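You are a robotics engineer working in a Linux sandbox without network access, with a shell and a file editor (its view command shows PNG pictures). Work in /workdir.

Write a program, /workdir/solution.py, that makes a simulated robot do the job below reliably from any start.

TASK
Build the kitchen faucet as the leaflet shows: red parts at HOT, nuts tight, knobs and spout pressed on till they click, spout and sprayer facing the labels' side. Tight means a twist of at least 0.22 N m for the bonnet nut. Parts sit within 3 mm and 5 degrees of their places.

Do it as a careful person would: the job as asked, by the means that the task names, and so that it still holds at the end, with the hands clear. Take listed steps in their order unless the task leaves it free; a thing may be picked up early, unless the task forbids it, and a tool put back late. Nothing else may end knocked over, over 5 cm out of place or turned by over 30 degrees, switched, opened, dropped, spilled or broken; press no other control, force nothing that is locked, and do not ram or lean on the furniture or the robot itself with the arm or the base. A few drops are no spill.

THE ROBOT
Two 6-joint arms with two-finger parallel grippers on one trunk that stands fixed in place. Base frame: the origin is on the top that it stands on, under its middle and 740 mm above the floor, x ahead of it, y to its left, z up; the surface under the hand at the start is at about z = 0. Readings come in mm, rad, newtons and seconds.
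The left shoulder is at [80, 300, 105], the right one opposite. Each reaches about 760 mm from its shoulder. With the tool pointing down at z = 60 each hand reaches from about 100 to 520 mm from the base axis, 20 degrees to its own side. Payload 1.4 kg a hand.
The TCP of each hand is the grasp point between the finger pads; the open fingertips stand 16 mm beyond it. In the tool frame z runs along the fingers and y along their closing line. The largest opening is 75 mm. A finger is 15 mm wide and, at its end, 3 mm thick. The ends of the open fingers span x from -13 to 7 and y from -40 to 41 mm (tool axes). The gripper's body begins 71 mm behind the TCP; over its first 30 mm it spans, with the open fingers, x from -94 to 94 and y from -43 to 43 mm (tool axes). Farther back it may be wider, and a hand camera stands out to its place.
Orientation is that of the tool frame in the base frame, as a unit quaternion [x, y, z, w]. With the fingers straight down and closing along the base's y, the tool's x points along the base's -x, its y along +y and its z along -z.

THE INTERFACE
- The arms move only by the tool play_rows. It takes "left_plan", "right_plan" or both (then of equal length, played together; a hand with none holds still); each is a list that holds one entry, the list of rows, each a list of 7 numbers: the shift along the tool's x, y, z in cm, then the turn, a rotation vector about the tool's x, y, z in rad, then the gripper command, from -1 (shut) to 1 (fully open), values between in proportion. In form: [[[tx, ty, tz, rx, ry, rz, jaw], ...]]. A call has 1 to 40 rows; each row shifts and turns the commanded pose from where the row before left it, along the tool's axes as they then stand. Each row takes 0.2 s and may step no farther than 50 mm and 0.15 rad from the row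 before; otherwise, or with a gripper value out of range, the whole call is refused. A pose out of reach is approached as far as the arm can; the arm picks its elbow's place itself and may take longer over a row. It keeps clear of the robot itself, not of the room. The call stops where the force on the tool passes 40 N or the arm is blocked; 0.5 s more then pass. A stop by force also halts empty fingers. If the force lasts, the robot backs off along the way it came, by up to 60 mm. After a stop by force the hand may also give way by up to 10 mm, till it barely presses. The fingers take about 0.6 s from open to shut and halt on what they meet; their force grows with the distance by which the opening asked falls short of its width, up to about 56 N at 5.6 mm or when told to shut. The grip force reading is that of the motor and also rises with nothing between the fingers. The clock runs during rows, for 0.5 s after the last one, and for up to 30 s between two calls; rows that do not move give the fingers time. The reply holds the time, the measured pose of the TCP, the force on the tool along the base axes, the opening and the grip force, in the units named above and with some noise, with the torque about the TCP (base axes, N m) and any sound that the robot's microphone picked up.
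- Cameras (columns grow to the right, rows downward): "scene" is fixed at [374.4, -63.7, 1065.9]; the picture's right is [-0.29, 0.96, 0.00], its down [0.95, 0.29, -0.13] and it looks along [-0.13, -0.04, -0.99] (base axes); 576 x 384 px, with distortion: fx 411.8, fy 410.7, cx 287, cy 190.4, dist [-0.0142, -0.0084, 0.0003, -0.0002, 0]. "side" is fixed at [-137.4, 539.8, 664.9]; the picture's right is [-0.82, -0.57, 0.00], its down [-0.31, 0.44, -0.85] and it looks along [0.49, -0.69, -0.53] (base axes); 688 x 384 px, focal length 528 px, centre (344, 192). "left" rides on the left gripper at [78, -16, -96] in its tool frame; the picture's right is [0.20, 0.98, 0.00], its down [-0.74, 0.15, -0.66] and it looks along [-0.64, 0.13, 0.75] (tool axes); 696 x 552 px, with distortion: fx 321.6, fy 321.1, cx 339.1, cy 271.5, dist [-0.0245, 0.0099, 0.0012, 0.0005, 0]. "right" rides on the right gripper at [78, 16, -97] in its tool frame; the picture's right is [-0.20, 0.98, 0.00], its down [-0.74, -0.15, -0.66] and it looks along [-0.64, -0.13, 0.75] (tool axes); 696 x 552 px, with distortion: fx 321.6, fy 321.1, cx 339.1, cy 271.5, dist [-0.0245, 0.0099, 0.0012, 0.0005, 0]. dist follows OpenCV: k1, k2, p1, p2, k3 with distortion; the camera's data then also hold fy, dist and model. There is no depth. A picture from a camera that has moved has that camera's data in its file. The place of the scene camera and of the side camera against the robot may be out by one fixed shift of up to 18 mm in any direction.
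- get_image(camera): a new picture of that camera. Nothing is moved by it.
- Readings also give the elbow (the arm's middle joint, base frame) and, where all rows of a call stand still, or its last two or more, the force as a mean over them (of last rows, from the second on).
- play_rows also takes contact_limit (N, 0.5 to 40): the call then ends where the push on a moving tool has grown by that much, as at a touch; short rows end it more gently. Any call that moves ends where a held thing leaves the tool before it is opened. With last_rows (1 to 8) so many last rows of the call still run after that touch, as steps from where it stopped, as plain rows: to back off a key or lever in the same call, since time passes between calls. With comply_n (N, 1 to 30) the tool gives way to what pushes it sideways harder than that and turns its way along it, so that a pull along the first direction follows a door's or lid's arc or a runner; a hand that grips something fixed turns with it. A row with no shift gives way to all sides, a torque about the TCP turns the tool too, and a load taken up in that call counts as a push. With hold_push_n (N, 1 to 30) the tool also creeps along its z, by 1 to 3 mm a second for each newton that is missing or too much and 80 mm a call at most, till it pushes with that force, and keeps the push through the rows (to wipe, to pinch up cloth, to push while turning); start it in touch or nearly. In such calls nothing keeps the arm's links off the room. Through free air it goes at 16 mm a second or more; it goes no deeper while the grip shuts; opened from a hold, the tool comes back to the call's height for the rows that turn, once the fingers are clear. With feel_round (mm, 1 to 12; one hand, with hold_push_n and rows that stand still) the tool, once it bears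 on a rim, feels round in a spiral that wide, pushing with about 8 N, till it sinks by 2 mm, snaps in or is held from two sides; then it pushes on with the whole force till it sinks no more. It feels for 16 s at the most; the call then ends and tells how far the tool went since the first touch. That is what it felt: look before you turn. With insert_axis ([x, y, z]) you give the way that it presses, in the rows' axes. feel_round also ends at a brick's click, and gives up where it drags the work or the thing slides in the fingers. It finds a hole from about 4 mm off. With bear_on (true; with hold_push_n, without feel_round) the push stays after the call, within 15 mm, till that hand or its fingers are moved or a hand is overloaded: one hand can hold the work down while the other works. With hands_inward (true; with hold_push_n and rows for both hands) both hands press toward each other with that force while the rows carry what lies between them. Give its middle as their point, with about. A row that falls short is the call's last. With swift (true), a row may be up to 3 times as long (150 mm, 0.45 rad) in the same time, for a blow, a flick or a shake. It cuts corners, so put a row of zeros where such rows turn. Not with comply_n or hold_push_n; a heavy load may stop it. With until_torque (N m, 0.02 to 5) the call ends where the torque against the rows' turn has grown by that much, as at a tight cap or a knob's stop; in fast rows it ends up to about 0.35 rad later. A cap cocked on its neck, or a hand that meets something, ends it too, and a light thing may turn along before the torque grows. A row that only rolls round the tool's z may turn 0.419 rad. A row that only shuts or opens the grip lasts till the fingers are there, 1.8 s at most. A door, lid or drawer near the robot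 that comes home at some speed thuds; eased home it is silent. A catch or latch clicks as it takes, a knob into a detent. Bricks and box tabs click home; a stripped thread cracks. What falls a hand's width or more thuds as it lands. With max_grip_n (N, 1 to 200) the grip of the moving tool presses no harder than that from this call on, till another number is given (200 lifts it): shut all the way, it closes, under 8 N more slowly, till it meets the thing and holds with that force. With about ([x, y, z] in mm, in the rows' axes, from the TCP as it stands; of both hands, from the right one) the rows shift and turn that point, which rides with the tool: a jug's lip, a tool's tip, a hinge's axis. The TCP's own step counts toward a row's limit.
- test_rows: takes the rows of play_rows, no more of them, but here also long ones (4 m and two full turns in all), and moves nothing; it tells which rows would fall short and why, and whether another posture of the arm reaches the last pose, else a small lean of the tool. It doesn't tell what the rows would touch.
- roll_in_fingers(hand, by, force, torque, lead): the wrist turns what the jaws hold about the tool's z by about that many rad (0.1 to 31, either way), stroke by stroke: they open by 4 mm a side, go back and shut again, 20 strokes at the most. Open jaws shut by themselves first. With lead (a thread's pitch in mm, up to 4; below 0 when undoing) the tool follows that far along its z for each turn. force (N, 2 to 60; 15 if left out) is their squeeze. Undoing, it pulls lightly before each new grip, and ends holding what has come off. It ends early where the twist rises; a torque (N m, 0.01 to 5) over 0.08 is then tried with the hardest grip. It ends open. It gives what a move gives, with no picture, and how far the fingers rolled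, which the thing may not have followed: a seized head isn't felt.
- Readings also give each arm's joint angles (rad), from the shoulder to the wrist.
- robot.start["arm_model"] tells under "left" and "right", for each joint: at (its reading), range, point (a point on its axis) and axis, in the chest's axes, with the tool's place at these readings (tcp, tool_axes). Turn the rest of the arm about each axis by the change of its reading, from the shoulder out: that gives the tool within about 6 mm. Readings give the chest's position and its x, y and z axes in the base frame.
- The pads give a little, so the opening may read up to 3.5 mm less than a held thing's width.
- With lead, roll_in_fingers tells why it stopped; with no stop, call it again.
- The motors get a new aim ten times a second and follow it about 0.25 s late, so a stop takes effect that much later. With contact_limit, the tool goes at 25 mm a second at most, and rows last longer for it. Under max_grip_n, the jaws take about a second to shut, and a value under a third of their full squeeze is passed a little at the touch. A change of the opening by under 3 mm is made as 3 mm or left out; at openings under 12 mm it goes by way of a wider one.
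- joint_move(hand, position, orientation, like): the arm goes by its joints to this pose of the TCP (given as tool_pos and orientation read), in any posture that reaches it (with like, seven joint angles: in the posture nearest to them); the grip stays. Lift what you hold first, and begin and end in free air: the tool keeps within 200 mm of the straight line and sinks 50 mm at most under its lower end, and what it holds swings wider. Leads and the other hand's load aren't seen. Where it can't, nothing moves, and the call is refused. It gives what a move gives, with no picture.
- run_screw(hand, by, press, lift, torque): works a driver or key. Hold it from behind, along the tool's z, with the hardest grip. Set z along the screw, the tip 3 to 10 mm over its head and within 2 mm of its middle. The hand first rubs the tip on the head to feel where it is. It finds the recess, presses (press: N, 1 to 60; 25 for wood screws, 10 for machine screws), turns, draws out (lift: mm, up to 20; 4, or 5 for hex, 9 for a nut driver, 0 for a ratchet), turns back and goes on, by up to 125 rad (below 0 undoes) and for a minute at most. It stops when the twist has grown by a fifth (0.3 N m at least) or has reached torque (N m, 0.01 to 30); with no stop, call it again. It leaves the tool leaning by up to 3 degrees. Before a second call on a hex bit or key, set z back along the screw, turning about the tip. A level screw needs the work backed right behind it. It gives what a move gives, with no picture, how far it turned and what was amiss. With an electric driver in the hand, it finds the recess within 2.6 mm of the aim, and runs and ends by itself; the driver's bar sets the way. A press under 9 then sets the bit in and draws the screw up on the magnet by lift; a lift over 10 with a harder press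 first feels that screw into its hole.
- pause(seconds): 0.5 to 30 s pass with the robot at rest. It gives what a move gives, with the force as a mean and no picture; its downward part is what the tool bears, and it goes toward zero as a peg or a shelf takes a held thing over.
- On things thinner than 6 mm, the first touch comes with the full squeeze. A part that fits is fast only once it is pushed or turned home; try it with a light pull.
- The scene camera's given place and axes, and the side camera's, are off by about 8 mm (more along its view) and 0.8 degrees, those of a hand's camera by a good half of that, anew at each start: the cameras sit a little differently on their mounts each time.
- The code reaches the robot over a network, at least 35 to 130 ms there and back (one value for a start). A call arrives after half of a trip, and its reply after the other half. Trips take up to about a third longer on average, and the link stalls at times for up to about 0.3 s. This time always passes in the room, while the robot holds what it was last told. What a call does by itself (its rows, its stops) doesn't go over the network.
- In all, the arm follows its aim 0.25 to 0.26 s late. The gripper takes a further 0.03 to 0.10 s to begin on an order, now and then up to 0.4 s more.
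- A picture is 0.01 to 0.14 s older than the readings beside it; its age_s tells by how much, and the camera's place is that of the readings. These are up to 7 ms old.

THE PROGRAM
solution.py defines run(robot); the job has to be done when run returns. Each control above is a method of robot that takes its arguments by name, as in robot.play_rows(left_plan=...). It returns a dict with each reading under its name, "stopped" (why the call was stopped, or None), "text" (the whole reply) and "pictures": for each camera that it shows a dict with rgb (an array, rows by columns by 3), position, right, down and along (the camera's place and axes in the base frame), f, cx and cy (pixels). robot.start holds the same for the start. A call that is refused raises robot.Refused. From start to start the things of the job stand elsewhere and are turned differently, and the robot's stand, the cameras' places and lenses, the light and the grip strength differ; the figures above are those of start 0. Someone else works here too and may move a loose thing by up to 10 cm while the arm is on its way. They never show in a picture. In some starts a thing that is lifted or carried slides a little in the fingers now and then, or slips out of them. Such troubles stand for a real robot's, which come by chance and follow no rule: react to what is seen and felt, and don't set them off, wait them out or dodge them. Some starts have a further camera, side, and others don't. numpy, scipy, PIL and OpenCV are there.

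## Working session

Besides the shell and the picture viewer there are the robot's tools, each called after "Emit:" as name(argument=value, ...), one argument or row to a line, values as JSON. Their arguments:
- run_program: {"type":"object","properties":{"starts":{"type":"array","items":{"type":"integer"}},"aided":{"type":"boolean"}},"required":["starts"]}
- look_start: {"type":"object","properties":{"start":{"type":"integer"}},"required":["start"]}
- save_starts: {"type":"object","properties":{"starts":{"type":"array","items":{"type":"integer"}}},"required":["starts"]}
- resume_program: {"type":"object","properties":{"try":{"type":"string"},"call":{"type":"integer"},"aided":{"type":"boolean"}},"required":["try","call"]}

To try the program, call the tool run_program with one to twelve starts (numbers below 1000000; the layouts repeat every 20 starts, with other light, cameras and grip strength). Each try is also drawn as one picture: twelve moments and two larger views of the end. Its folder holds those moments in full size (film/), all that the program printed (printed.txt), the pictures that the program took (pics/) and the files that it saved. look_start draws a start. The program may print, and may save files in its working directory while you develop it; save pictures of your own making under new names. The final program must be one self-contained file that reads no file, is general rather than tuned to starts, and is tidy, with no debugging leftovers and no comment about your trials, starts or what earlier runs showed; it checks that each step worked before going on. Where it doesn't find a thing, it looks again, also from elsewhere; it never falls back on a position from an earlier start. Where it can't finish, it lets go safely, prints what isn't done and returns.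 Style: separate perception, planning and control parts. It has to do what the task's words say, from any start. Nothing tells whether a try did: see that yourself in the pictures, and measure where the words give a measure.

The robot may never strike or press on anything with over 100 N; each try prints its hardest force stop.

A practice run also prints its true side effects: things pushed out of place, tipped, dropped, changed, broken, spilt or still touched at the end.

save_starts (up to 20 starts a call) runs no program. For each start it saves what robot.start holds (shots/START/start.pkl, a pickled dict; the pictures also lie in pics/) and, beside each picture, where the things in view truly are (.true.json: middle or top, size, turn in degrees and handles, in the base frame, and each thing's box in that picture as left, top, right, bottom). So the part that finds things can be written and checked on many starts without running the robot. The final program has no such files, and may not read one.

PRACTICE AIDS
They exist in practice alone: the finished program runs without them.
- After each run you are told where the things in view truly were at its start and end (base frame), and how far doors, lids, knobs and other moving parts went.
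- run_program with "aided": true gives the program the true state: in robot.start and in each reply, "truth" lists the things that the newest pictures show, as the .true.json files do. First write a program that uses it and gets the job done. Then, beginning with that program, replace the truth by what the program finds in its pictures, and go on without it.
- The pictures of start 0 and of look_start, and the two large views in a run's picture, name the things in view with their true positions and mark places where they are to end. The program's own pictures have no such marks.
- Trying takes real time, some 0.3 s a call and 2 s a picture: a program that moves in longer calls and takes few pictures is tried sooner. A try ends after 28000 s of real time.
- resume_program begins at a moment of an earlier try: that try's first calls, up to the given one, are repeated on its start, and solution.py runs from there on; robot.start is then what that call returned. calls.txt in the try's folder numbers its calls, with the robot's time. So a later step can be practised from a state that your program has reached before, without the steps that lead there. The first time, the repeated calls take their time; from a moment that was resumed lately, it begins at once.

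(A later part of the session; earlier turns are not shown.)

View /workdir/tmp/a.png

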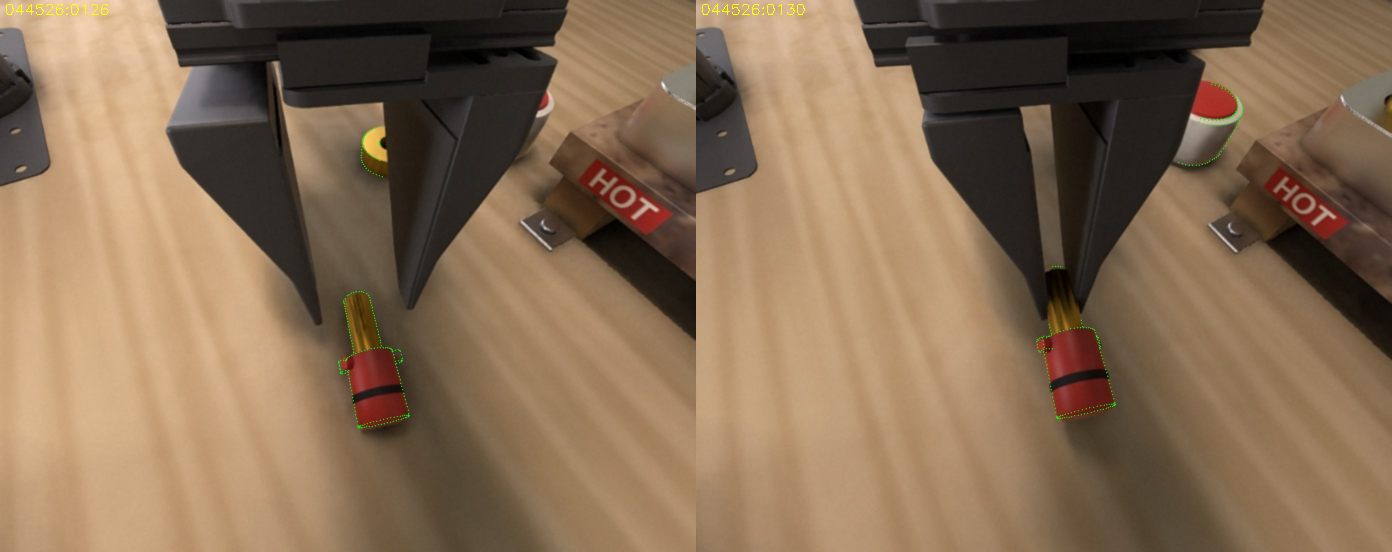

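```bash
cd /workdir && cat src/34_world.py src/36_find.py
```

```text
# ======================================================================================
# Perception: where the hands, the cameras and the things truly are
# ======================================================================================

def doubt(across, up, lean, yaw):
    """The spreads of a pose: sideways and upward in mm, lean and yaw in degrees."""
    return np.array([across, across, up, lean * DEG, lean * DEG, yaw * DEG])


def read_joints(reply, hand):
    """The joint readings, with the left arm's mirrored back, and refined by the finer reading of the tool's place."""
    joints = np.array(reply[hand + "_joint angles"], float)[[0, 1, 3, 4, 5, 6]]
    if hand == "left":
        joints = joints * [-1, 1, 1, 1, -1, -1] + [0, 0, 0, 0, np.pi, 0]
    places = tool_pose(hand, joints + np.vstack([np.zeros(6), 1e-4 * np.eye(6)]))[:, :3, 3]
    slopes = (places[1:] - places[0]) / 1e-4
    return joints + slopes @ np.linalg.solve(slopes.T @ slopes + 1e4 * np.eye(3), reply[hand + "_tool_pos"] - places[0])


class Posture:
    """One or many sets of an arm's joint readings."""

    def __init__(self, hand, joints):
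        self.hand, self.joints, self.levers = hand, joints, levers(hand, joints)


class Thing:
    """A rigid thing. Its anchor is its pose on its parent: the base (None), a hand, or another thing."""
    SIZE_DOUBT = 0.001

    def __init__(self, name, shape, symmetry=2 * np.pi):
        self.name, self.shape, self.symmetry, self.parent, self.anchor = name, shape, symmetry, None, None
        self.spots = {colour: scattered(shape.skin(3.0, colour), 150) for colour in shape.colours if colour != "chrome"}
        self.points = scattered(shape.skin(3.0), int(min(40 + shape.radius, 200)))

    def period(self, rest):
        """The turn on the table after which it looks the same in a rest; 0 if it is round."""
        return self.symmetry if rest in (UPRIGHT, UPSIDE_DOWN) else 2 * np.pi

    def lies_alike(self, a, b):
        """Whether it fills the same space, the same way up, at two poses."""
        return a[:3, 2] @ b[:3, 2] > 0.95 and self.shape.distance(carry(inverse(a) @ b, self.points)).max() < 7


Fit = namedtuple("Fit", "support likeness share")


class World:
    """The best knowledge of every pose, with the errors of the arms' readings and of the cameras' places."""
    OFFSETS, SAG = np.array([0.6, 0.7, 1.1, 1.8, 1.5, 3.0]) * DEG, np.array([0, 1, 1, 1, 1, 0]) * 0.5 * DEG
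    PLAY = np.array([0.14, 0.06, 0.06, 0.09, 0.1, 0.1]) * DEG
    TINT_BINS = np.arange(0.04, 0.3, 0.01), np.arange(0.14, 0.38, 0.01)

    def __init__(self, start):
        self.belief, self.things, self.clutter = Belief(), [], None
        self.postures, self.gaps, self.looked_from, self.stated, self.table_tints = {}, {}, {}, {}, {}
        self.read(start)
        for hand in HANDS:
            self.belief.restart((hand, "joints"), np.r_[self.OFFSETS, self.SAG / 2 + 1e-6], np.r_[np.zeros(6), self.SAG])
            self.belief.restart((hand, "base"), doubt(15, 8, 0.35, 0.01), [0, 0, 0, 0, -0.75 * DEG, 0])
            self.belief.restart((hand, "play"), self.PLAY)
            self.belief.restart((hand, "camera"), doubt(5, 5, 0.35, 0.35))
            self.stated[hand] = inverse(tool_pose(hand, self.joints(hand))) @ stated_pose(start["pictures"][hand])
            self.looked_from[hand], self.table_tints[hand] = self.postures[hand], 0
        for hand in HANDS:
            self.belief.learn(lambda x: self.frame(hand, x)[:3, 3], start[hand + "_tool_pos"], 2.0)

    def read(self, reply):
        for hand in HANDS:
            self.postures[hand], self.gaps[hand] = Posture(hand, read_joints(reply, hand)), reply[hand + "_finger_gap"]

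    def joints(self, hand):
        return self.postures[hand].joints

    def group(self, key, unknowns=None):
        return (self.belief.mean if unknowns is None else unknowns)[self.belief.slots[key]]

    def play_kept(self, posture):
        """The share of each joint's play, as last seen, that still holds in this posture."""
        moved = posture.joints - self.looked_from[posture.hand].joints
        return np.exp(-(moved / 0.005) ** 2 - np.linalg.norm(moved, axis=-1, keepdims=True) / 0.4)

    def joint_errors(self, posture, unknowns=None):
        errors, play = self.group((posture.hand, "joints"), unknowns), self.group((posture.hand, "play"), unknowns)
        return errors[:6] + errors[6:] * posture.levers + self.play_kept(posture) * play

    def footing(self, hand, unknowns=None):
        """How the whole arm is displaced from where its readings have it."""
        return nudged(pose(SHOULDER[hand]), self.group((hand, "base"), unknowns)) @ pose(-SHOULDER[hand])

    def tool(self, posture, unknowns=None):
        """The tool's true pose at one or many sets of readings."""
        joints = posture.joints + self.joint_errors(posture, unknowns)
        return self.footing(posture.hand, unknowns) @ tool_pose(posture.hand, joints)

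    def readings_for(self, hand, tool):
        """The joint readings at one or many true poses of the tool."""
        joints = joints_for(hand, inverse(self.footing(hand)) @ tool)
        return joints - self.joint_errors(Posture(hand, joints - self.joint_errors(Posture(hand, joints))))

    def frame(self, of, unknowns=None):
        """The true pose of a hand's tool or of a thing."""
        if of in HANDS:
            return self.tool(self.postures[of], unknowns)
        return np.eye(4) if of is None else self.frame(of.parent, unknowns) @ self.seat(of, unknowns)

    def seat(self, thing, unknowns=None):
        """The thing's pose on its parent. In a hand it turns about the fingers, elsewhere about its own origin."""
        change = self.group(thing, unknowns)
        return nudge(change) @ thing.anchor if thing.parent in HANDS else nudged(thing.anchor, change)

    def mount(self, hand, unknowns=None):
        return nudged(CAMERA_MOUNT[hand], self.group((hand, "camera"), unknowns))

    def camera(self, posture, unknowns=None):
        return self.tool(posture, unknowns) @ self.mount(posture.hand, unknowns)

    def middle(self, thing):
        return carry(self.frame(thing), thing.shape.middle)

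    def keys(self, of):
        if of in HANDS:
            return [(of, "base"), (of, "joints"), (of, "play")]
        return [of] + self.keys(of.parent) if of else []

    def put(self, thing, frame, spread, parent=None):
        """Starts afresh with a thing at a pose on a parent."""
        thing.parent, thing.anchor = parent, frame
        self.belief.restart(thing, spread)
        self.belief.restart((thing, "size"), [thing.SIZE_DOUBT])
        if thing not in self.things:
            self.things.append(thing)

    def state(self):
        return self.belief.mean.copy(), self.belief.covariance.copy(), dict(self.looked_from)

    def restore(self, state):
        self.belief.mean, self.belief.covariance = (np.pad(part, (0, len(self.belief.mean) - len(part))) for part in state[:2])
        self.looked_from = dict(state[2])

    def forget(self, thing):
        self.things = [other for other in self.things if thing not in self.keys(other)]

    def held_by(self, hand):
        return next((thing for thing in self.things if thing.parent == hand), None)

    def view(self, hand, picture):
        """Makes a view of a new picture, with the robot's own gripper masked and its colours sorted."""
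        self.postures[hand] = Posture(hand, joints_for(hand, stated_pose(picture) @ inverse(self.stated[hand])))
        view = View(picture, self.postures[hand], self.camera(self.postures[hand]))
        for piece in gripper_pieces(hand, self.gaps[hand]):
            view.cover(view.clear, carry(self.frame(hand), piece), 3)
        for other in HANDS:
            centres, radii = link_balls(other, self.joints(other))
            if other != hand:
                centres, radii = arm_balls(other, self.joints(other), self.frame(other), self.gaps[other])
            for centre, radius in zip(centres[radii > 10], radii[radii > 10]):
                view.cover(view.clear, centre + (radius + 10) * BALL, 1)
        tint = tints(view.rgb)
        maps = colour_maps(tint - self.table_tint(view, tint).astype(np.float32), ramp(view.rgb.max(2), 235, 250))
        view.colours = {colour: (255 * likeness + 0.5).astype(np.uint8) for colour, likeness in maps.items()}
        return view

    def table_tint(self, view, tint):
        """The commonest wood-like tint on the table, over all of this camera's pictures."""
        local = carry(inverse(view.camera), lattice([np.arange(40.0, 560, 8), np.arange(-600.0, 400, 8), [0.0]]))
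        pixels = view.pixels(local[local[:, 2] > 50])
        found = sample(tint, pixels[view.shows(pixels)])
        counts = np.histogram2d(found[:, 0], found[:, 1], self.TINT_BINS)[0]
        self.table_tints[view.posture.hand] += ndimage.gaussian_filter(counts, 1.5)
        peak = np.unravel_index(self.table_tints[view.posture.hand].argmax(), counts.shape)
        hue = np.array([bins[k] + 0.005 for bins, k in zip(self.TINT_BINS, peak)])
        wood = found[np.linalg.norm(found[:, :2] - hue, axis=1) < 0.05]
        return np.r_[hue, np.median(wood[:, 2]) if len(wood) > 40 else np.median(tint[..., 2]) + 0.2]

    def unexplained(self, view, colours=None):
        """A mask of the view's pixels that show neither the robot nor a known thing, or none of these colours on it."""
        mask = view.clear.copy()
        for shape, frame in [(STAND, np.eye(4))] + [(thing.shape, self.frame(thing)) for thing in self.things]:
            for colour, piece in shape.pieces:
                if colours is None or colour in colours:
                    view.cover(mask, carry(frame, piece), 2)
        return mask

    def attend(self, view):
        """Turns to a view: the joints' play there is only partly what it was in the view before."""
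        hand = view.posture.hand
        if self.looked_from[hand] is not view.posture:
            kept = self.play_kept(view.posture)
            self.belief.loosen((hand, "play"), self.PLAY * np.sqrt(1.02 - kept ** 2), kept)
            self.belief.loosen((hand, "joints"), np.r_[self.OFFSETS, self.SAG] * 0.01)
            self.looked_from[hand] = view.posture

    def visible(self, view, thing, points, unknowns):
        """Which of the thing's points nothing else hides."""
        camera = self.camera(view.posture, unknowns)
        places = carry(self.frame(thing, unknowns), points)
        local = carry(inverse(camera), places)
        keep = (local[:, 2] > 20) & view.shows(view.pixels(local))
        for other in self.things:
            if other is not thing and keep.any():
                inward = inverse(self.frame(other, unknowns))
                keep[keep] = ~other.shape.hides(carry(inward, places[keep]), carry(inward, camera[:3, 3]), 0.8)
        return keep

    def sight(self, view, thing):
        """The share of a thing that a view should show."""
        return self.visible(view, thing, thing.points[:30], self.belief.mean).mean()

    def outline(self, view, thing, unknowns):
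        """The edges that a thing should show. It may look a little larger or smaller than it is, as if nearer or farther."""
        def to_camera(x):
            frame = inverse(self.camera(view.posture, x)) @ self.frame(thing, x)
            return pose(self.group((thing, "size"), x) * carry(frame, thing.shape.middle)) @ frame

        hand, eye = view.posture.hand, inverse(to_camera(unknowns))[:3, 3]
        spacing = max(1.2, 3 * np.linalg.norm(eye - thing.shape.middle) / view.focal[0])
        points, directions = thing.shape.edges(eye, spacing)
        keep = self.visible(view, thing, points, unknowns)
        if keep.sum() < 12:
            return None
        keys = {(hand, "camera"), (thing, "size")} | set(self.keys(hand)) ^ set(self.keys(thing))
        return Outline(view, points[keep], directions[keep], to_camera, unknowns, self.belief.columns(keys), keep.mean())

    def spots(self, view, thing, unknowns):
        """Points of each colour that show on the thing."""
        eye, found = carry(inverse(self.frame(thing, unknowns)), self.camera(view.posture, unknowns)[:3, 3]), {}
        for colour, points in thing.spots.items():
            points = points[thing.shape.distance(points + 3 * unit(eye - points)) > 1.2]
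            points = points[~thing.shape.hides(points, eye)]
            points = points[self.visible(view, thing, points, unknowns)]
            if len(points) > 3:
                found[colour] = points[::-(-len(points) // 40)]
        return found

    def best_fit(self, outline, spots, tries):
        """Searches the outline's range of doubt and fits it at the likeliest places; gives the best unknowns."""
        fits = [self.belief.fit([outline], (4, 2.5), guess)[0] for guess in self.belief.guesses(outline, spots, tries)]
        fits.append(self.belief.fit([outline], (2,))[0])
        return max(fits, key=lambda x: outline.support(x) + 0.5 * overall(outline.likeness(x, spots)))

    def measure(self, view, thing, least=0.45, tries=3):
        """Fits a thing to a view, and learns from that if at least so much of its outline is there."""
        self.attend(view)
        outline = self.outline(view, thing, self.belief.mean)
        if outline is None:
            return Fit(0.0, {}, 0.0)
        spots = self.spots(view, thing, self.belief.mean)
        unknowns = self.best_fit(outline, spots, tries)
        outline = self.outline(view, thing, unknowns) or outline
        unknowns, covariance = self.belief.fit([outline], (3, 2), unknowns)
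        fit = Fit(outline.support(unknowns), outline.likeness(unknowns, spots), outline.share)
        if fit.support >= least:
            self.belief.mean, self.belief.covariance = unknowns, covariance
        return fit

    def follow(self, view, thing, spreads):
        """Measures a thing with more and more doubt added, and keeps the best fit. Tells whether that is a fair one;
        where the colours agree, fainter edges will do."""
        before, best, state = self.state(), 0.0, None
        for number, spread in enumerate(spreads):
            if number < 2 or best < 0.6:
                self.restore(before)
                self.belief.loosen(thing, spread)
                fit = self.measure(view, thing, 0.0, 4)
                support = fit.support - number * max(0.05, 0.03 / (fit.share + 0.01))
                support += 0.1 * ramp(min(fit.likeness.values(), default=0.0), 0.4, 0.7)
                if support > best:
                    best, state = support, self.state()
        self.restore(state if best > 0.4 else before)
        return best > 0.4

    def better_yaw(self, view, thing):
        """Tries all yaws of a thing whose yaw shows only in small features. Tells whether another one was taken."""
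        anchor, yaws, merits = thing.anchor, np.arange(0, thing.symmetry, 6 * DEG), []
        for yaw in yaws:
            thing.anchor = anchor @ spin(z=yaw)
            outline = self.outline(view, thing, self.belief.mean)
< truncated lines 281-371 >
...  frame = shift(*self.PLACES[cell], floor) @ spin(z=yaws[merits[(slice(None), *cell)].argmax()])
            found.append(frame @ resting(thing.shape, rest))
            best[np.linalg.norm(self.PLACES - self.PLACES[cell], axis=2) < max(24, 0.3 * reach)] = 0
        return found


class Tumble:
    """Seeks a thing that may lean on others in any way: among random poses, of which the best are shaken again and again."""
    GREYS, LEVELS = (None, "chrome", "white", "black"), np.arange(0, 200, 12.0)

    def __init__(self, world, views, thing):
        self.thing, self.random, shape = thing, np.random.default_rng(0), thing.shape
        grid, skin = lattice([np.arange(a - 9, b + 9, 2.0) for a, b in zip(*shape.box)]), shape.skin(3.0)
        depths = {colour: shape.distance(grid, 12.0, colour) for colour in shape.colours}
        self.cores = {colour: scattered(grid[depth < 0.6 * max(depth.min(), -9)], 16)
                      for colour, depth in depths.items() if depth.min() < 0.4 * np.min(list(depths.values()))}
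        self.main = min(depths, key=lambda colour: depths[colour].sum())
        self.air = scattered(grid[np.abs(shape.distance(grid) - 8) < 1], 50)
        self.outward = unit(self.air - skin[cKDTree(skin).query(self.air)[1]])
        self.cells = lattice([TopMap.PLACES[:, 0, 0], TopMap.PLACES[0, :, 1], self.LEVELS]).astype(np.float32)
        free = np.ones(len(self.cells), bool)
        for other in world.things:
            free &= other.shape.distance(carry(inverse(world.frame(other)), self.cells), 3) > 1
        self.volumes, inner = {}, slice(TopMap.BORDER, -TopMap.BORDER)
        for colour in self.cores:
            top = TopMap(world, views, self.GREYS if colour in self.GREYS else (None, colour))
            volume = np.dstack([top.layer(colour, level)[inner, inner] for level in self.LEVELS])
            self.volumes[colour] = volume * free.reshape(volume.shape)

    def likeness(self, colour, places):
        index = (places - self.cells[0]) / [TopMap.CELL, TopMap.CELL, self.LEVELS[1]]
        return ndimage.map_coordinates(self.volumes[colour], np.moveaxis(index, -1, 0), order=0)

    def merits(self, frames):
        beside = (1 - (frames[:, 2, :3] @ self.outward.T) ** 2) ** 2 + 1e-6
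        total = np.log(np.average(1.1 - self.likeness(self.main, carry(frames, self.air)), 1, beside))
        for colour, points in self.cores.items():
            total += (1 + (colour == self.main)) * np.log(self.likeness(colour, carry(frames, points)).mean(1) + 0.05)
        return total - 10 * (frames[:, 2, 2] < np.cos(self.thing.most_tilt))

    def turned(self, rotations, points, places=None):
        """Poses that turn each about one of the points, and take that to a place."""
        pivots, rotations = self.random.choice(points, len(rotations)), rotations.as_matrix()
        return pose_array((pivots if places is None else places) - np.einsum("nij,nj->ni", rotations, pivots), rotations)

    def candidates(self, allowed, count):
        shape, random, cores, frames = self.thing.shape, self.random, np.vstack(list(self.cores.values())), []
        for colour, points in self.cores.items():
            odds = (self.volumes[colour] * allowed[..., None]).ravel() ** 4
            places = random.choice(self.cells, 30000, p=odds / odds.sum())
            frames.append(self.turned(Rotation.random(len(places), random), points, places))
        frames = np.vstack(frames)
        marks = scattered(cores, 3) if self.thing.symmetry else shape.middle + 15 * np.array([-UP, UP])
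        for size in np.geomspace(20, 3, 9):
            frames = frames[np.argsort(-self.merits(frames))]
            first = np.unique(np.round(carry(frames, marks) / 24), axis=0, return_index=True)[1]
            best = frames[np.sort(first)[:int(100 * size)]]
            turns = Rotation.from_rotvec(random.normal(0, size / (shape.radius + 20), (16 * len(best), 3)))
            shaken = np.repeat(best, 16, 0) @ self.turned(turns, cores)
            shaken[:, :3, 3] += random.normal(0, size / 4, (len(shaken), 3))
            frames = np.vstack([best, shaken])
        places = carry(frames, marks).reshape(len(frames), -1)
        return frames[spread_out(places, self.merits(frames), max(12, shape.radius / 4), count)]


class Clutter:
    """Whatever else is in the way: the space that views show, but never as bare table or as a known thing."""
    LAYER = 12.0
    HEIGHTS = np.arange(LAYER / 2, 330, LAYER)

    def __init__(self, top, world):
        filled = []
        for height in self.HEIGHTS:
            likeness, shown = (np.array(part) for part in zip(*top.samples("bare", height)))
            filled.append(np.any(shown & (likeness < 0.3), 0) & ~np.any(shown & (likeness > 0.7), 0))
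        filled = ndimage.grey_closing(ndimage.grey_opening(np.dstack(filled), (3, 3, 1)), (5, 5, 1))
        cells = np.argwhere(filled)
        places = np.c_[TopMap.PLACES[cells[:, 0], cells[:, 1]], self.HEIGHTS[cells[:, 2]]]
        for shape, frame in [(STAND, np.eye(4))] + [(thing.shape, world.frame(thing)) for thing in world.things]:
            filled[tuple(cells[shape.distance(carry(inverse(frame), places), 10) < 10].T)] = False
        filled[..., 2:] = np.logical_and.accumulate(filled[..., 2:], 2)
        inside = ndimage.distance_transform_edt(ndimage.binary_fill_holes(filled[..., 2]), TopMap.CELL)
        likely = filled & (self.HEIGHTS < 70 + 1.4 * np.maximum(inside[..., None] - 45, 0))
        self.fields = [self.field(part) for part in (filled, likely)]

    def field(self, filled):
        """Each cell's distance from the filled ones."""
        level = [cv2.distanceTransform(np.uint8(~layer), cv2.DIST_L2, cv2.DIST_MASK_PRECISE) for layer in np.moveaxis(filled, 2, 0)]
        level = (TopMap.CELL * np.minimum(np.dstack(level), 200)) ** 2
        return np.sqrt(np.dstack([np.min(level + np.float32(self.HEIGHTS - height) ** 2, 2) for height in self.HEIGHTS]))

    def distances(self, points):
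        """The distances from all that may be filled, and from what likely is: wide things alone are taken as tall."""
        index = (points - np.r_[TopMap.CORNER, self.HEIGHTS[0]]) / [TopMap.CELL, TopMap.CELL, self.LAYER]
        return [ndimage.map_coordinates(field, np.moveaxis(index, -1, 0), order=1, mode="nearest") - TopMap.CELL / 2
                for field in self.fields]


class Trial:
    """A guess at a thing's pose, and what has come of fitting it to views."""

    def __init__(self, world, thing, frame, spread, parent, views):
        self.world, self.thing, self.frame, self.spread, self.parent, self.fits = world, thing, frame, spread, parent, []
        world.put(thing, frame, spread, parent)
        worth = [world.sight(view, thing) ** 2 / np.linalg.norm(view.camera[:3, 3] - world.middle(thing)) for view in views]
        self.views = [views[k] for k in np.argsort(worth)[::-1] if worth[k] > 0]
        self.state = world.state()

    def adopt(self):
        self.world.put(self.thing, self.frame, self.spread, self.parent)
        self.world.restore(self.state)

    def advance(self):
        if len(self.fits) < len(self.views):
            self.adopt()
            self.fits.append(self.world.measure(self.views[len(self.fits)], self.thing, 0.4, 2))
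            self.state = self.world.state()

    def merit(self):
        """Edges count in all views; each colour in its best one, since glare washes them out."""
        support, share, likeness = *np.reshape([(fit.support, fit.share) for fit in self.fits], (-1, 2)).T, {}
        for fit in self.fits:
            for colour, value in fit.likeness.items():
                likeness[colour] = max(value, likeness.get(colour, 0.0))
        seen = ramp(share.max(initial=0), 0, 0.5)
        return (share ** 2 @ support + 0.04) / (share @ share + 0.2) * np.sqrt(seen * overall(likeness))


Guesses = namedtuple("Guesses", "frames spread odds", defaults=(1.0,))


def locate(world, thing, groups, views, least, parent=None):
    """Puts a thing at the guess that fits the views best; each group drops its worse ones view by view. Gives the merit."""
    before, merit, best = world.state(), 0.0, None
    for frames, spread, odds in groups:
        trials = [Trial(world, thing, frame, spread, parent, views) for frame in frames]
        for keep in (len(trials), len(trials) // 4 + 5, 3, 2):
            trials = trials[:keep]
            for trial in trials:
                trial.advance()
            trials.sort(key=Trial.merit, reverse=True)
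        if trials and odds * trials[0].merit() > max(merit, least):
            merit, best = odds * trials[0].merit(), trials[0]
        world.restore(before)
    world.forget(thing)
    if best:
        best.adopt()
    return merit


class Finder:
    """Finds the kit's things in the views of a survey. A part in doubt may have fallen since it was last seen."""
    LEAST = 0.33

    def __init__(self, world, kit):
        self.world, self.kit, self.last, self.doubted = world, kit, {}, set()
        reach = np.min([np.linalg.norm(TopMap.PLACES - SHOULDER[hand][:2], axis=2) for hand in HANDS], 0)
        self.allowed = (reach < 680) & (TopMap.PLACES[..., 0] > -10)

    def holes(self):
        """The poses of a thing that stands in a free hole of the holder."""
        if self.kit.holder not in self.world.things:
            return []
        taken = [self.world.frame(thing)[:2, 3] for thing in self.world.things if thing is not self.kit.holder and thing.parent is None]
        frames = [self.world.frame(self.kit.holder) @ shift(y=y, z=HOLDER_FLOOR) for y in (-HOLDER_HOLE, HOLDER_HOLE)]
        return [frame for frame in frames if all(np.linalg.norm(frame[:2, 3] - place) > 25 for place in taken)]

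    def find_body(self, views):
        """Until the body has been seen, the two arms' views don't agree: each arm tries by itself."""
        world, body, before, found = self.world, self.kit.body, self.world.state(), []
        for hand in HANDS:
            own = [view for view in views if view.posture.hand == hand]
            frames = TopMap(world, own).candidates(body, UPRIGHT, self.allowed, 3)
            frames += [frame @ shift(y=2 * BODY.middle[1]) @ spin(z=np.pi) for frame in frames]
            if merit := locate(world, body, [Guesses(frames, doubt(15, 0.05, 0.05, 4))], own, self.LEAST):
                found.append((merit, world.frame(body)))
            world.restore(before)
            world.forget(body)
        if found:
            world.put(body, max(found, key=lambda pair: pair[0])[1], doubt(8, 0.05, 0.05, 2))

    def calibrate(self, views):
        """Fits the body in one arm's views, beginning with each of the best, and keeps what suits them all most."""
        world, body, before, results = self.world, self.kit.body, self.world.state(), []
        views = sorted((view for view in views if world.sight(view, body) > 0.3), key=lambda view: -world.sight(view, body))
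        for first in range(min(len(views), 3)):
            world.restore(before)
            fits = [world.measure(view, body, 0.52, 6) for view in views[first:] + views[:first]]
            results.append((sum(fit.support * fit.share for fit in fits), world.state()))
        world.restore(max(results, key=lambda pair: pair[0], default=(0, before))[1])

    def standing(self, thing, top):
        """Guesses at a thing that stands upright: where its colours show, or in the holder."""
        kit = self.kit
        count = 0 if thing is kit.spout else 14 if thing in (kit.plate, kit.ring) else 5
        frames = top.candidates(thing, UPRIGHT, self.allowed, count)
        if thing not in (kit.spout, kit.sprayer):
            return Guesses(frames, doubt(6, 0.05, 0.05, 30 if thing in kit.cartridges else 5))
        frames = [frame @ spin(z=yaw) for frame in frames + self.holes() for yaw in YAWS[::6]]
        return Guesses(frames, doubt(4, 1, 1.2, 8) if thing is kit.spout else doubt(5, 0.5, 0.05, 25), self.odds(thing))

    def odds(self, thing):
        """The spout's chrome shows weak edges; less will do while it is known to stand in the holder."""
        return 1.4 if thing is self.kit.spout and thing not in self.doubted else 1.0

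    def fallen(self, part, top):
        """Guesses at a part that has fallen: in its rests on the table or higher up, as it last was, and leaning anyhow."""
        near = self.allowed * np.exp(-np.sum((TopMap.PLACES - self.last[part][:2, 3]) ** 2, 2) / 450 ** 2)
        groups = [Guesses(top.candidates(part, rest, near, 6), doubt(6, 0.3, 0.5, 12)) for rest in part.rests]
        higher = [frame for rest in part.rests for floor in (24, 48, 72) for frame in top.candidates(part, rest, near, 3, floor)]
        leaning = [self.last[part], *Tumble(self.world, top.views, part).candidates(near, 30)]
        return groups + [Guesses(higher, doubt(6, 8, 1, 12), 0.85), Guesses(leaning, doubt(5, 6, 7, 7), 0.85)]

    def find(self, thing, views):
        self.world.forget(thing)
        top = TopMap(self.world, views)
        groups = [self.standing(thing, top)] + (self.fallen(thing, top) if thing in self.doubted else [])
        return locate(self.world, thing, groups, views, self.LEAST)

    def lose(self, thing):
        """Forgets a thing's pose but for where to look for it."""
        if thing in self.world.things:
            self.last[thing] = self.world.frame(thing)
            self.world.forget(thing)

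    def take_stock(self, views):
        """Finds the body, once, and anew all that lies loose: first where it was, then elsewhere."""
        world, kit = self.world, self.kit
        order = [*kit.knobs, *kit.nuts, kit.holder, kit.spout, kit.plate, *kit.cartridges, kit.sprayer, kit.ring]
        for thing in order:
            if thing.parent is None or thing in self.doubted:
                self.lose(thing)
        if kit.body not in world.things:
            self.find_body(views)
        for hand in HANDS if kit.body in world.things else ():
            self.calibrate([view for view in views if view.posture.hand == hand])
        for thing in order:
            if thing not in world.things and thing in self.last and thing not in self.doubted:
                guess = Guesses([self.last[thing]], doubt(4, 0.3, 0.3, 5), self.odds(thing))
                if not locate(world, thing, [guess], views, self.LEAST) and thing in kit.parts:
                    self.doubted.add(thing)
        for thing in order:
            if thing not in world.things:
                self.find(thing, views)
        if all(nut in world.things and nut.parent is None for nut in kit.nuts):
            seats = sorted((nut.seat for nut in kit.nuts), key=lambda seat: seat[1, 3])
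            for nut, seat in zip(sorted(kit.nuts, key=lambda nut: world.frame(nut)[1, 3]), seats):
                nut.seat = seat
        self.map_clutter(views)

    def map_clutter(self, views):
        self.world.clutter = Clutter(TopMap(self.world, views), self.world)
```

```bash
cd /workdir && sed -n 275,293p src/34_world.py; sed -n 1,75p src/36_find.py; grep -n "def resting" -A16 src/*.py | head -60
```

```text
    def better_yaw(self, view, thing):
        """Tries all yaws of a thing whose yaw shows only in small features. Tells whether another one was taken."""
        anchor, yaws, merits = thing.anchor, np.arange(0, thing.symmetry, 6 * DEG), []
        for yaw in yaws:
            thing.anchor = anchor @ spin(z=yaw)
            outline = self.outline(view, thing, self.belief.mean)
            merits.append(outline.boldness(self.belief.mean) if outline else 0.0)
        better = max(merits) > merits[0] + 3
        thing.anchor = anchor @ spin(z=yaws[np.argmax(merits)]) if better else anchor
        return better

    def measure_mount(self, hand, pictures):
        """Finds the camera's place on the tool from the open fingers; a mean of pictures blurs their background."""
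        blend = dict(pictures[0], rgb=np.mean([picture["rgb"] for picture in pictures], 0))
        outline = Outline(View(blend, None, np.eye(4)), *finger_edges(hand, FULL_GAP),
                          lambda x: inverse(self.mount(hand, x)), self.belief.mean,
                          self.belief.columns([(hand, "camera")]))
        self.belief.mean, self.belief.covariance = self.belief.fit([outline], (2, 2), self.best_fit(outline, {}, 6))
        return outline.support(self.belief.mean)


# ======================================================================================
# Perception: finding things on the table
# ======================================================================================

@functools.cache
def probes_of(shape, rest):
    """For a shape that lies in a given way: points of each colour seen from above, of the air and table beside it."""
    rest = resting(shape, rest)
    skin = carry(rest, shape.skin(4.0))
    spacing, low, high = np.clip(shape.radius / 30, 1.0, 3.0), skin.min(0), skin.max(0)
    axes = [np.arange(a - 1, b + 1, spacing) for a, b in zip(low, high)]
    grid = lattice(axes).reshape(-1, len(axes[2]), 3)
    depths = np.array([shape.distance(carry(inverse(rest), grid), 1.0, colour) for colour in shape.colours])
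    tops = np.max((depths < 0) * np.arange(1, len(axes[2]) + 1), 2)
    on_top = (tops == tops.max(0)) & (tops > 0)
    probes = {}
    for colour, depth, columns in zip(shape.colours, depths, on_top):
        if columns.sum() > 0.1 * on_top.sum():
            deep = grid[columns][depth[columns] < 0.6 * max(depth[columns].min(), -5)]
            probes[colour] = scattered(deep[::1 + len(deep) // 2000], 20)
    ground = lattice([np.arange(a - 12, b + 12, 3.0) for a, b in zip(low[:2], high[:2])] + [[0.0]])
    room, nearest = cKDTree(skin[:, :2]).query(ground[:, :2])
    beside = (room > 6) & (room < 10)
    air = scattered(np.c_[ground[beside, :2], skin[nearest[beside], 2]], 24)
    return {**probes, "not " + shape.colours[on_top.sum(1).argmax()]: air, "table": scattered(ground[beside], 24)}


class TopMap:
    """The colours of some views, laid onto level planes over the table. Known things are left out."""
    CELL, CORNER, COUNTS, BORDER = 4.0, np.array([-40.0, -740.0]), (200, 330), 64
    PLACES = (lattice([np.arange(n) for n in COUNTS]) * CELL + CORNER).reshape(*COUNTS, 2)

    def __init__(self, world, views, left_out=None):
        self.views, self.pixels, self.layers = views, {}, {}
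        for view in views:
            view.camera = world.camera(view.posture)
        self.masks = [world.unexplained(view, left_out) for view in views]

    def samples(self, colour, height):
        """For each view the likeness to a colour at a plane's cells, and which of them it shows."""
        if height not in self.pixels:
            places = np.dstack([self.PLACES, np.full(self.COUNTS, height)]).astype(np.float32)
            self.pixels = {kept: self.pixels[kept] for kept in list(self.pixels)[-3:]}
            self.pixels[height] = [view.project(places).astype(np.float16) for view in self.views]
        return [(sample(view.colours[colour], pixels) / np.float32(255), sample(mask, pixels) > 0)
                for view, mask, pixels in zip(self.views, self.masks, self.pixels[height])]

    def layer(self, colour, height):
        key = colour, 12.0 * round(height / 12)
        if key not in self.layers:
            total, count = 0.03, 0.2
            for likeness, shown in self.samples(colour.split()[-1], key[1]):
                total, count = total + shown * (1 - likeness if " " in colour else likeness), count + shown
            self.layers[key] = np.pad((total / count).astype(np.float32), self.BORDER)
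        return self.layers[key]

    def agreement(self, probes, rotation):
        """For each cell, how well the colours fit a thing that stands there with this rotation."""
        total = np.zeros(self.COUNTS, np.float32)
        for colour, points in probes.items():
            points, share = points @ rotation.T, np.zeros(self.COUNTS, np.float32)
            for (i, j), height in zip(np.round(points[:, :2] / self.CELL).astype(int) + self.BORDER, points[:, 2]):
                share += self.layer(colour, height)[i:i + self.COUNTS[0], j:j + self.COUNTS[1]]
            total += np.log(share / len(points) + (0.3 if colour == "table" else 0.03))
        return np.exp(total / len(probes))

    def candidates(self, thing, rest, allowed, count, floor=0.0):
        """The likeliest poses of a thing that lies in a given way on the table, or on something level so far above it."""
        probes = {colour: points + (colour != "table") * floor * UP for colour, points in probes_of(thing.shape, rest).items()}
        reach = max(np.linalg.norm(points[:, :2], axis=1).max() for points in probes.values())
        yaws = np.arange(0, thing.period(rest) or DEG, np.clip(10 / reach, 4 * DEG, 30 * DEG))
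        merits = np.array([self.agreement(probes, turn((0, 0, yaw))) for yaw in yaws]) * allowed
        best, found = merits.max(0), []
src/20_kit.py:66:def resting(shape, rest):
src/20_kit.py-67-    """The pose of a shape on the table at the origin. A rest is a turn from upright, in degrees about x and y."""
src/20_kit.py-68-    frame = spin(*np.multiply(rest, DEG))
src/20_kit.py-69-    place = np.r_[carry(frame, shape.middle)[:2], carry(frame, shape.skin(2.0))[:, 2].min()]
src/20_kit.py-70-    return frame if rest == UPRIGHT else pose(-place) @ frame
--
src/50_plan.py:259:    def resting_places(self, part):
src/50_plan.py-260-        """Places on the table that are handy for a held part; those where it stands firm and upright are best."""
src/50_plan.py-261-        frame, rests = self.world.frame(part), (UPRIGHT, *part.rests)
src/50_plan.py-262-        groups = [(self.table_spots(part, rest, frame[:2, 3])[:, None] @ part.turns).reshape(-1, 4, 4) for rest in rests]
src/50_plan.py-263-        costs = np.repeat([4.0 * ((rest == UPRIGHT) != part.stands) for rest in rests], [len(group) for group in groups])
src/50_plan.py-264-        return Goals(None, np.vstack(groups), costs + np.linalg.norm((np.vstack(groups) - frame)[:, :3], axis=(1, 2)) / 200)
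```

```bash
cd /workdir && for s in 528 531; do echo == $s; grep -n "blocked" runs/044_start$s/log.txt | cut -c1-330; done; grep STEP runs/044_start528/log.txt | tail -8;  grep STEP runs/044_start531/log.txt | tail -8
```

```text
== 528
1040:[1811 3868s]   >> the right forearm leant on something, up to 24 N | stopped in row 5 (right hand): the arm was blocked (forearm on something outside); the commanded pose is now the measured one
1041:[1811 3868s] !! seat side sprayer: stopped in row 5 (right hand): the arm was blocked (forearm on something outside); the commanded pose is now the measured one
== 531
623:[1067 2489s]   >> the left forearm leant on something, up to 38 N | hardest press of base, trunk or arm so far: 38 N | stopped in row 3 (left hand): the arm was blocked (forearm on something outside); the commanded pose is now the measured one
624:[1067 2489s] !! seat spout ring: stopped in row 3 (left hand): the arm was blocked (forearm on something outside); the commanded pose is now the measured one
675:[1120 2581s]   >> the left forearm leant on something, up to 38 N | hardest press of base, trunk or arm so far: 38 N | stopped in row 3 (left hand): the arm was blocked (forearm on something outside); the commanded pose is now the measured one
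676:[1120 2581s] !! seat spout ring: stopped in row 3 (left hand): the arm was blocked (forearm on something outside); the commanded pose is now the measured one
[958 2233s] STEP 10 press blue knob
[977 2260s] STEP 11 seat spout ring
[1099 2508s] STEP 12 seat spout
[1260 3026s] STEP 13 face spout
[1260 3026s] STEP 14 press spout
[1284 3069s] STEP 15 face spout
[1737 3663s] STEP 16 seat side sprayer
[1918 4171s] STEP 17 face side sprayer
[828 1901s] STEP 9 seat blue knob
[912 2087s] STEP 10 press blue knob
[933 2129s] STEP 11 seat spout ring
[1247 2846s] STEP 12 seat spout
[1341 3098s] STEP 13 face spout
[1358 3126s] STEP 14 press spout
[1380 3154s] STEP 15 face spout
[1380 3154s] STEP 16 seat side sprayer
```

```bash
cd /workdir && ./lg 044_start528 1737 1815 r w | cut -c1-220; echo; ./lg 044_start531 1000 1125 r w | cut -c1-220; cat tmp/lg3.py
```

```text
1737 left spout [0.3 -0.8 1.0 -2.0]
1737 STEP 16 seat side sprayer
1737 route l [40]
1738 route r [33]
1741 route r [28]
1745 felt [0.0 1.3 0.3] [0.2 -0.1 -0.0] F [-0.3, -0.6, 0.3]
1745 reached side sprayer right cost 0.5 pitch 10 head -85 lean 10 [-0.6 0.0 99.5] goal None miss [0.0 1.3 0.3]
1746 gap 29.2 57.8
1750 drawn True holder [-0.1 -0.8 -0.0 0.0 0.0 -0.2] [-0.4, -0.2, -2.5]
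1750 route r [24]
1750 DROP side sprayer row 0 of 14
1753 !! seat side sprayer: practice drop
1758 route r [40]
1775 route l [40]
1789 find side sprayer 0.63 [289.2 -232.4 16.1] tilt 90 35s
1789 route r [40]
1792 find side sprayer 0.61 [289.2 -232.6 16.2] tilt 90 18s
1792 route r [40]
1794 find side sprayer 0.5 [289.9 -233.2 16.2] tilt 90 38s
1794 plan side sprayer -> body left 23.5 2s
1794 plan side sprayer -> table right 15.8 2s
1794 plan side sprayer -> table right 15.8 2s
1794 route r [31]
1796 plan side sprayer -> table right 15.6 1s
1796 route r [23]
1801 felt [2.5 3.1 1.0] [0.8 -0.6 0.1] F [-0.3, 1.2, 4.1]
1801 reached side sprayer right cost 15.6 pitch 6 head 72 lean 96 [0.0 5.7 45.4] goal None miss [2.5 3.1 1.0]
1802 gap 32.0 57.9
1802 way_out [-10.0 0.0 0.0]
1806 route r [17, 26]
1807 >> the right forearm leant on something, up to 8 N
1809 >> the right forearm leant on something, up to 14 N
1810 >> the right forearm leant on something, up to 17 N
1811 >> the right forearm leant on something, up to 24 N | row 5 (right): the arm was blocked (forearm on something outside)
1811 !! seat side sprayer: row 5 (right): the arm was blocked (forearm on something outside)
1812 !! seat side sprayer: the side sprayer can't be set down as it is held
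1813 tight r [4, 4, 7, 17, 40] spout@8 spout@1

1000 felt [0.3 -0.5 1.1] [0.0 -0.2 0.0] F [0.1, 0.2, 1.4]
1000 down spout ring [174.8 -5.2 21.9] tilt 90 is 90 pitch 56
1005 route r [35, 37]
1023 route l [40]
1038 find spout ring 0.46 [181.2 -1.1 21.0] tilt 91 32s
1038 route l [40, 40]
1042 find spout ring 0.45 [181.7 -1.1 22.2] tilt 90 28s
1042 route l [40, 40]
1044 route r [40, 40]
1048 find spout ring 0.44 [182.1 -1.4 22.5] tilt 90 23s
1048 plan spout ring -> body left 2.5 0s
1048 plan spout ring -> body left 2.5 0s
1048 route r [40, 40]
1050 route l [40, 33]
1053 plan spout ring -> body left 2.3 0s
1053 route l [24]
1055 >> the left forearm leant on something, up to 9 N
1056 >> the left forearm leant on something, up to 9 N
1057 >> the left forearm leant on something, up to 6 N
1058 >> the left forearm leant on something, up to 7 N
1059 >> the left forearm leant on something, up to 10 N
1061 >> the left forearm leant on something, up to 9 N
1062 >> the left forearm leant on something, up to 8 N
1063 >> the left forearm leant on something, up to 9 N
1064 >> the left forearm leant on something, up to 9 N
1065 >> the left forearm leant on something, up to 20 N
1066 >> the left forearm leant on something, up to 28 N
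1067 >> the left forearm leant on something, up to 38 N | hardest press of base, trunk or arm so far: 38 N | row 3 (left): the arm was blocked (forearm on something outside)
1067 !! seat spout ring: row 3 (left): the arm was blocked (forearm on something outside)
1068 >> the left forearm leant on something, up to 8 N | hardest press of base, trunk or arm so far: 38 N
1069 >> hardest press of base, trunk or arm so far: 38 N
1070 >> hardest press of base, trunk or arm so far: 38 N
1071 >> hardest press of base, trunk or arm so far: 38 N
1071 route l [38, 24]
1072 >> hardest press of base, trunk or arm so far: 38 N
1073 >> hardest press of base, trunk or arm so far: 38 N
1074 >> hardest press of base, trunk or arm so far: 38 N
1076 >> hardest press of base, trunk or arm so far: 38 N
1078 >> hardest press of base, trunk or arm so far: 38 N
1080 >> hardest press of base, trunk or arm so far: 38 N
1082 >> hardest press of base, trunk or arm so far: 38 N
1084 >> hardest press of base, trunk or arm so far: 38 N
1085 route r [40]
1086 >> hardest press of base, trunk or arm so far: 38 N
1087 >> hardest press of base, trunk or arm so far: 38 N
1088 >> hardest press of base, trunk or arm so far: 38 N
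1090 >> hardest press of base, trunk or arm so far: 38 N
1092 >> hardest press of base, trunk or arm so far: 38 N
1094 >> hardest press of base, trunk or arm so far: 38 N
1096 >> hardest press of base, trunk or arm so far: 38 N
1098 >> hardest press of base, trunk or arm so far: 38 N
1100 >> hardest press of base, trunk or arm so far: 38 N
1102 >> hardest press of base, trunk or arm so far: 38 N
1103 plan spout ring -> body left 3.5 0s
1103 plan spout ring -> body left 3.5 0s
1103 route l [40, 40, 33]
1104 >> hardest press of base, trunk or arm so far: 38 N
1105 >> hardest press of base, trunk or arm so far: 38 N
1106 plan spout ring -> body left 3.3 0s
1106 route l [24]
1107 >> hardest press of base, trunk or arm so far: 38 N
1108 >> the left forearm leant on something, up to 7 N | hardest press of base, trunk or arm so far: 38 N
1109 >> the left forearm leant on something, up to 7 N | hardest press of base, trunk or arm so far: 38 N
1110 >> the left forearm leant on something, up to 6 N | hardest press of base, trunk or arm so far: 38 N
1111 >> the left forearm leant on something, up to 7 N | hardest press of base, trunk or arm so far: 38 N
1112 >> the left forearm leant on something, up to 9 N | hardest press of base, trunk or arm so far: 38 N
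1114 >> the left forearm leant on something, up to 11 N | hardest press of base, trunk or arm so far: 38 N
1115 >> the left forearm leant on something, up to 9 N | hardest press of base, trunk or arm so far: 38 N
1116 >> the left forearm leant on something, up to 10 N | hardest press of base, trunk or arm so far: 38 N
1117 >> the left forearm leant on something, up to 10 N | hardest press of base, trunk or arm so far: 38 N
1118 >> the left forearm leant on something, up to 19 N | hardest press of base, trunk or arm so far: 38 N
1119 >> the left forearm leant on something, up to 30 N | hardest press of base, trunk or arm so far: 38 N
1120 >> the left forearm leant on something, up to 38 N | hardest press of base, trunk or arm so far: 38 N | row 3 (left): the arm was blocked (forearm on something outside)
1120 !! seat spout ring: row 3 (left): the arm was blocked (forearm on something outside)
1121 >> hardest press of base, trunk or arm so far: 38 N
1122 >> hardest press of base, trunk or arm so far: 38 N
1123 >> hardest press of base, trunk or arm so far: 38 N
1124 >> hardest press of base, trunk or arm so far: 38 N
1124 route l [27]
1125 >> hardest press of base, trunk or arm so far: 38 N
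import sys;sys.path.insert(0,'/workdir/dev')
from hx import *
f=open(f'/workdir/runs/{sys.argv[1]}/lag.pkl','rb');a,b=int(sys.argv[2]),int(sys.argv[3]);T0=None
while True:
    try: d=pickle.load(f)
    except EOFError: break
    if a<=d['n']<=b:
        T=tool_pose(d['hand'],d['q']);C=tool_pose(d['hand'],d['c'])
        if T0 is None: T0=T
        print(d['n'],d['by'],np.round(difference(T,T0)/[1,1,1,DEG,DEG,DEG],1),'cmd',np.round(difference(C,T)/[1,1,1,DEG,DEG,DEG],1),d['F'],d['T'])
```

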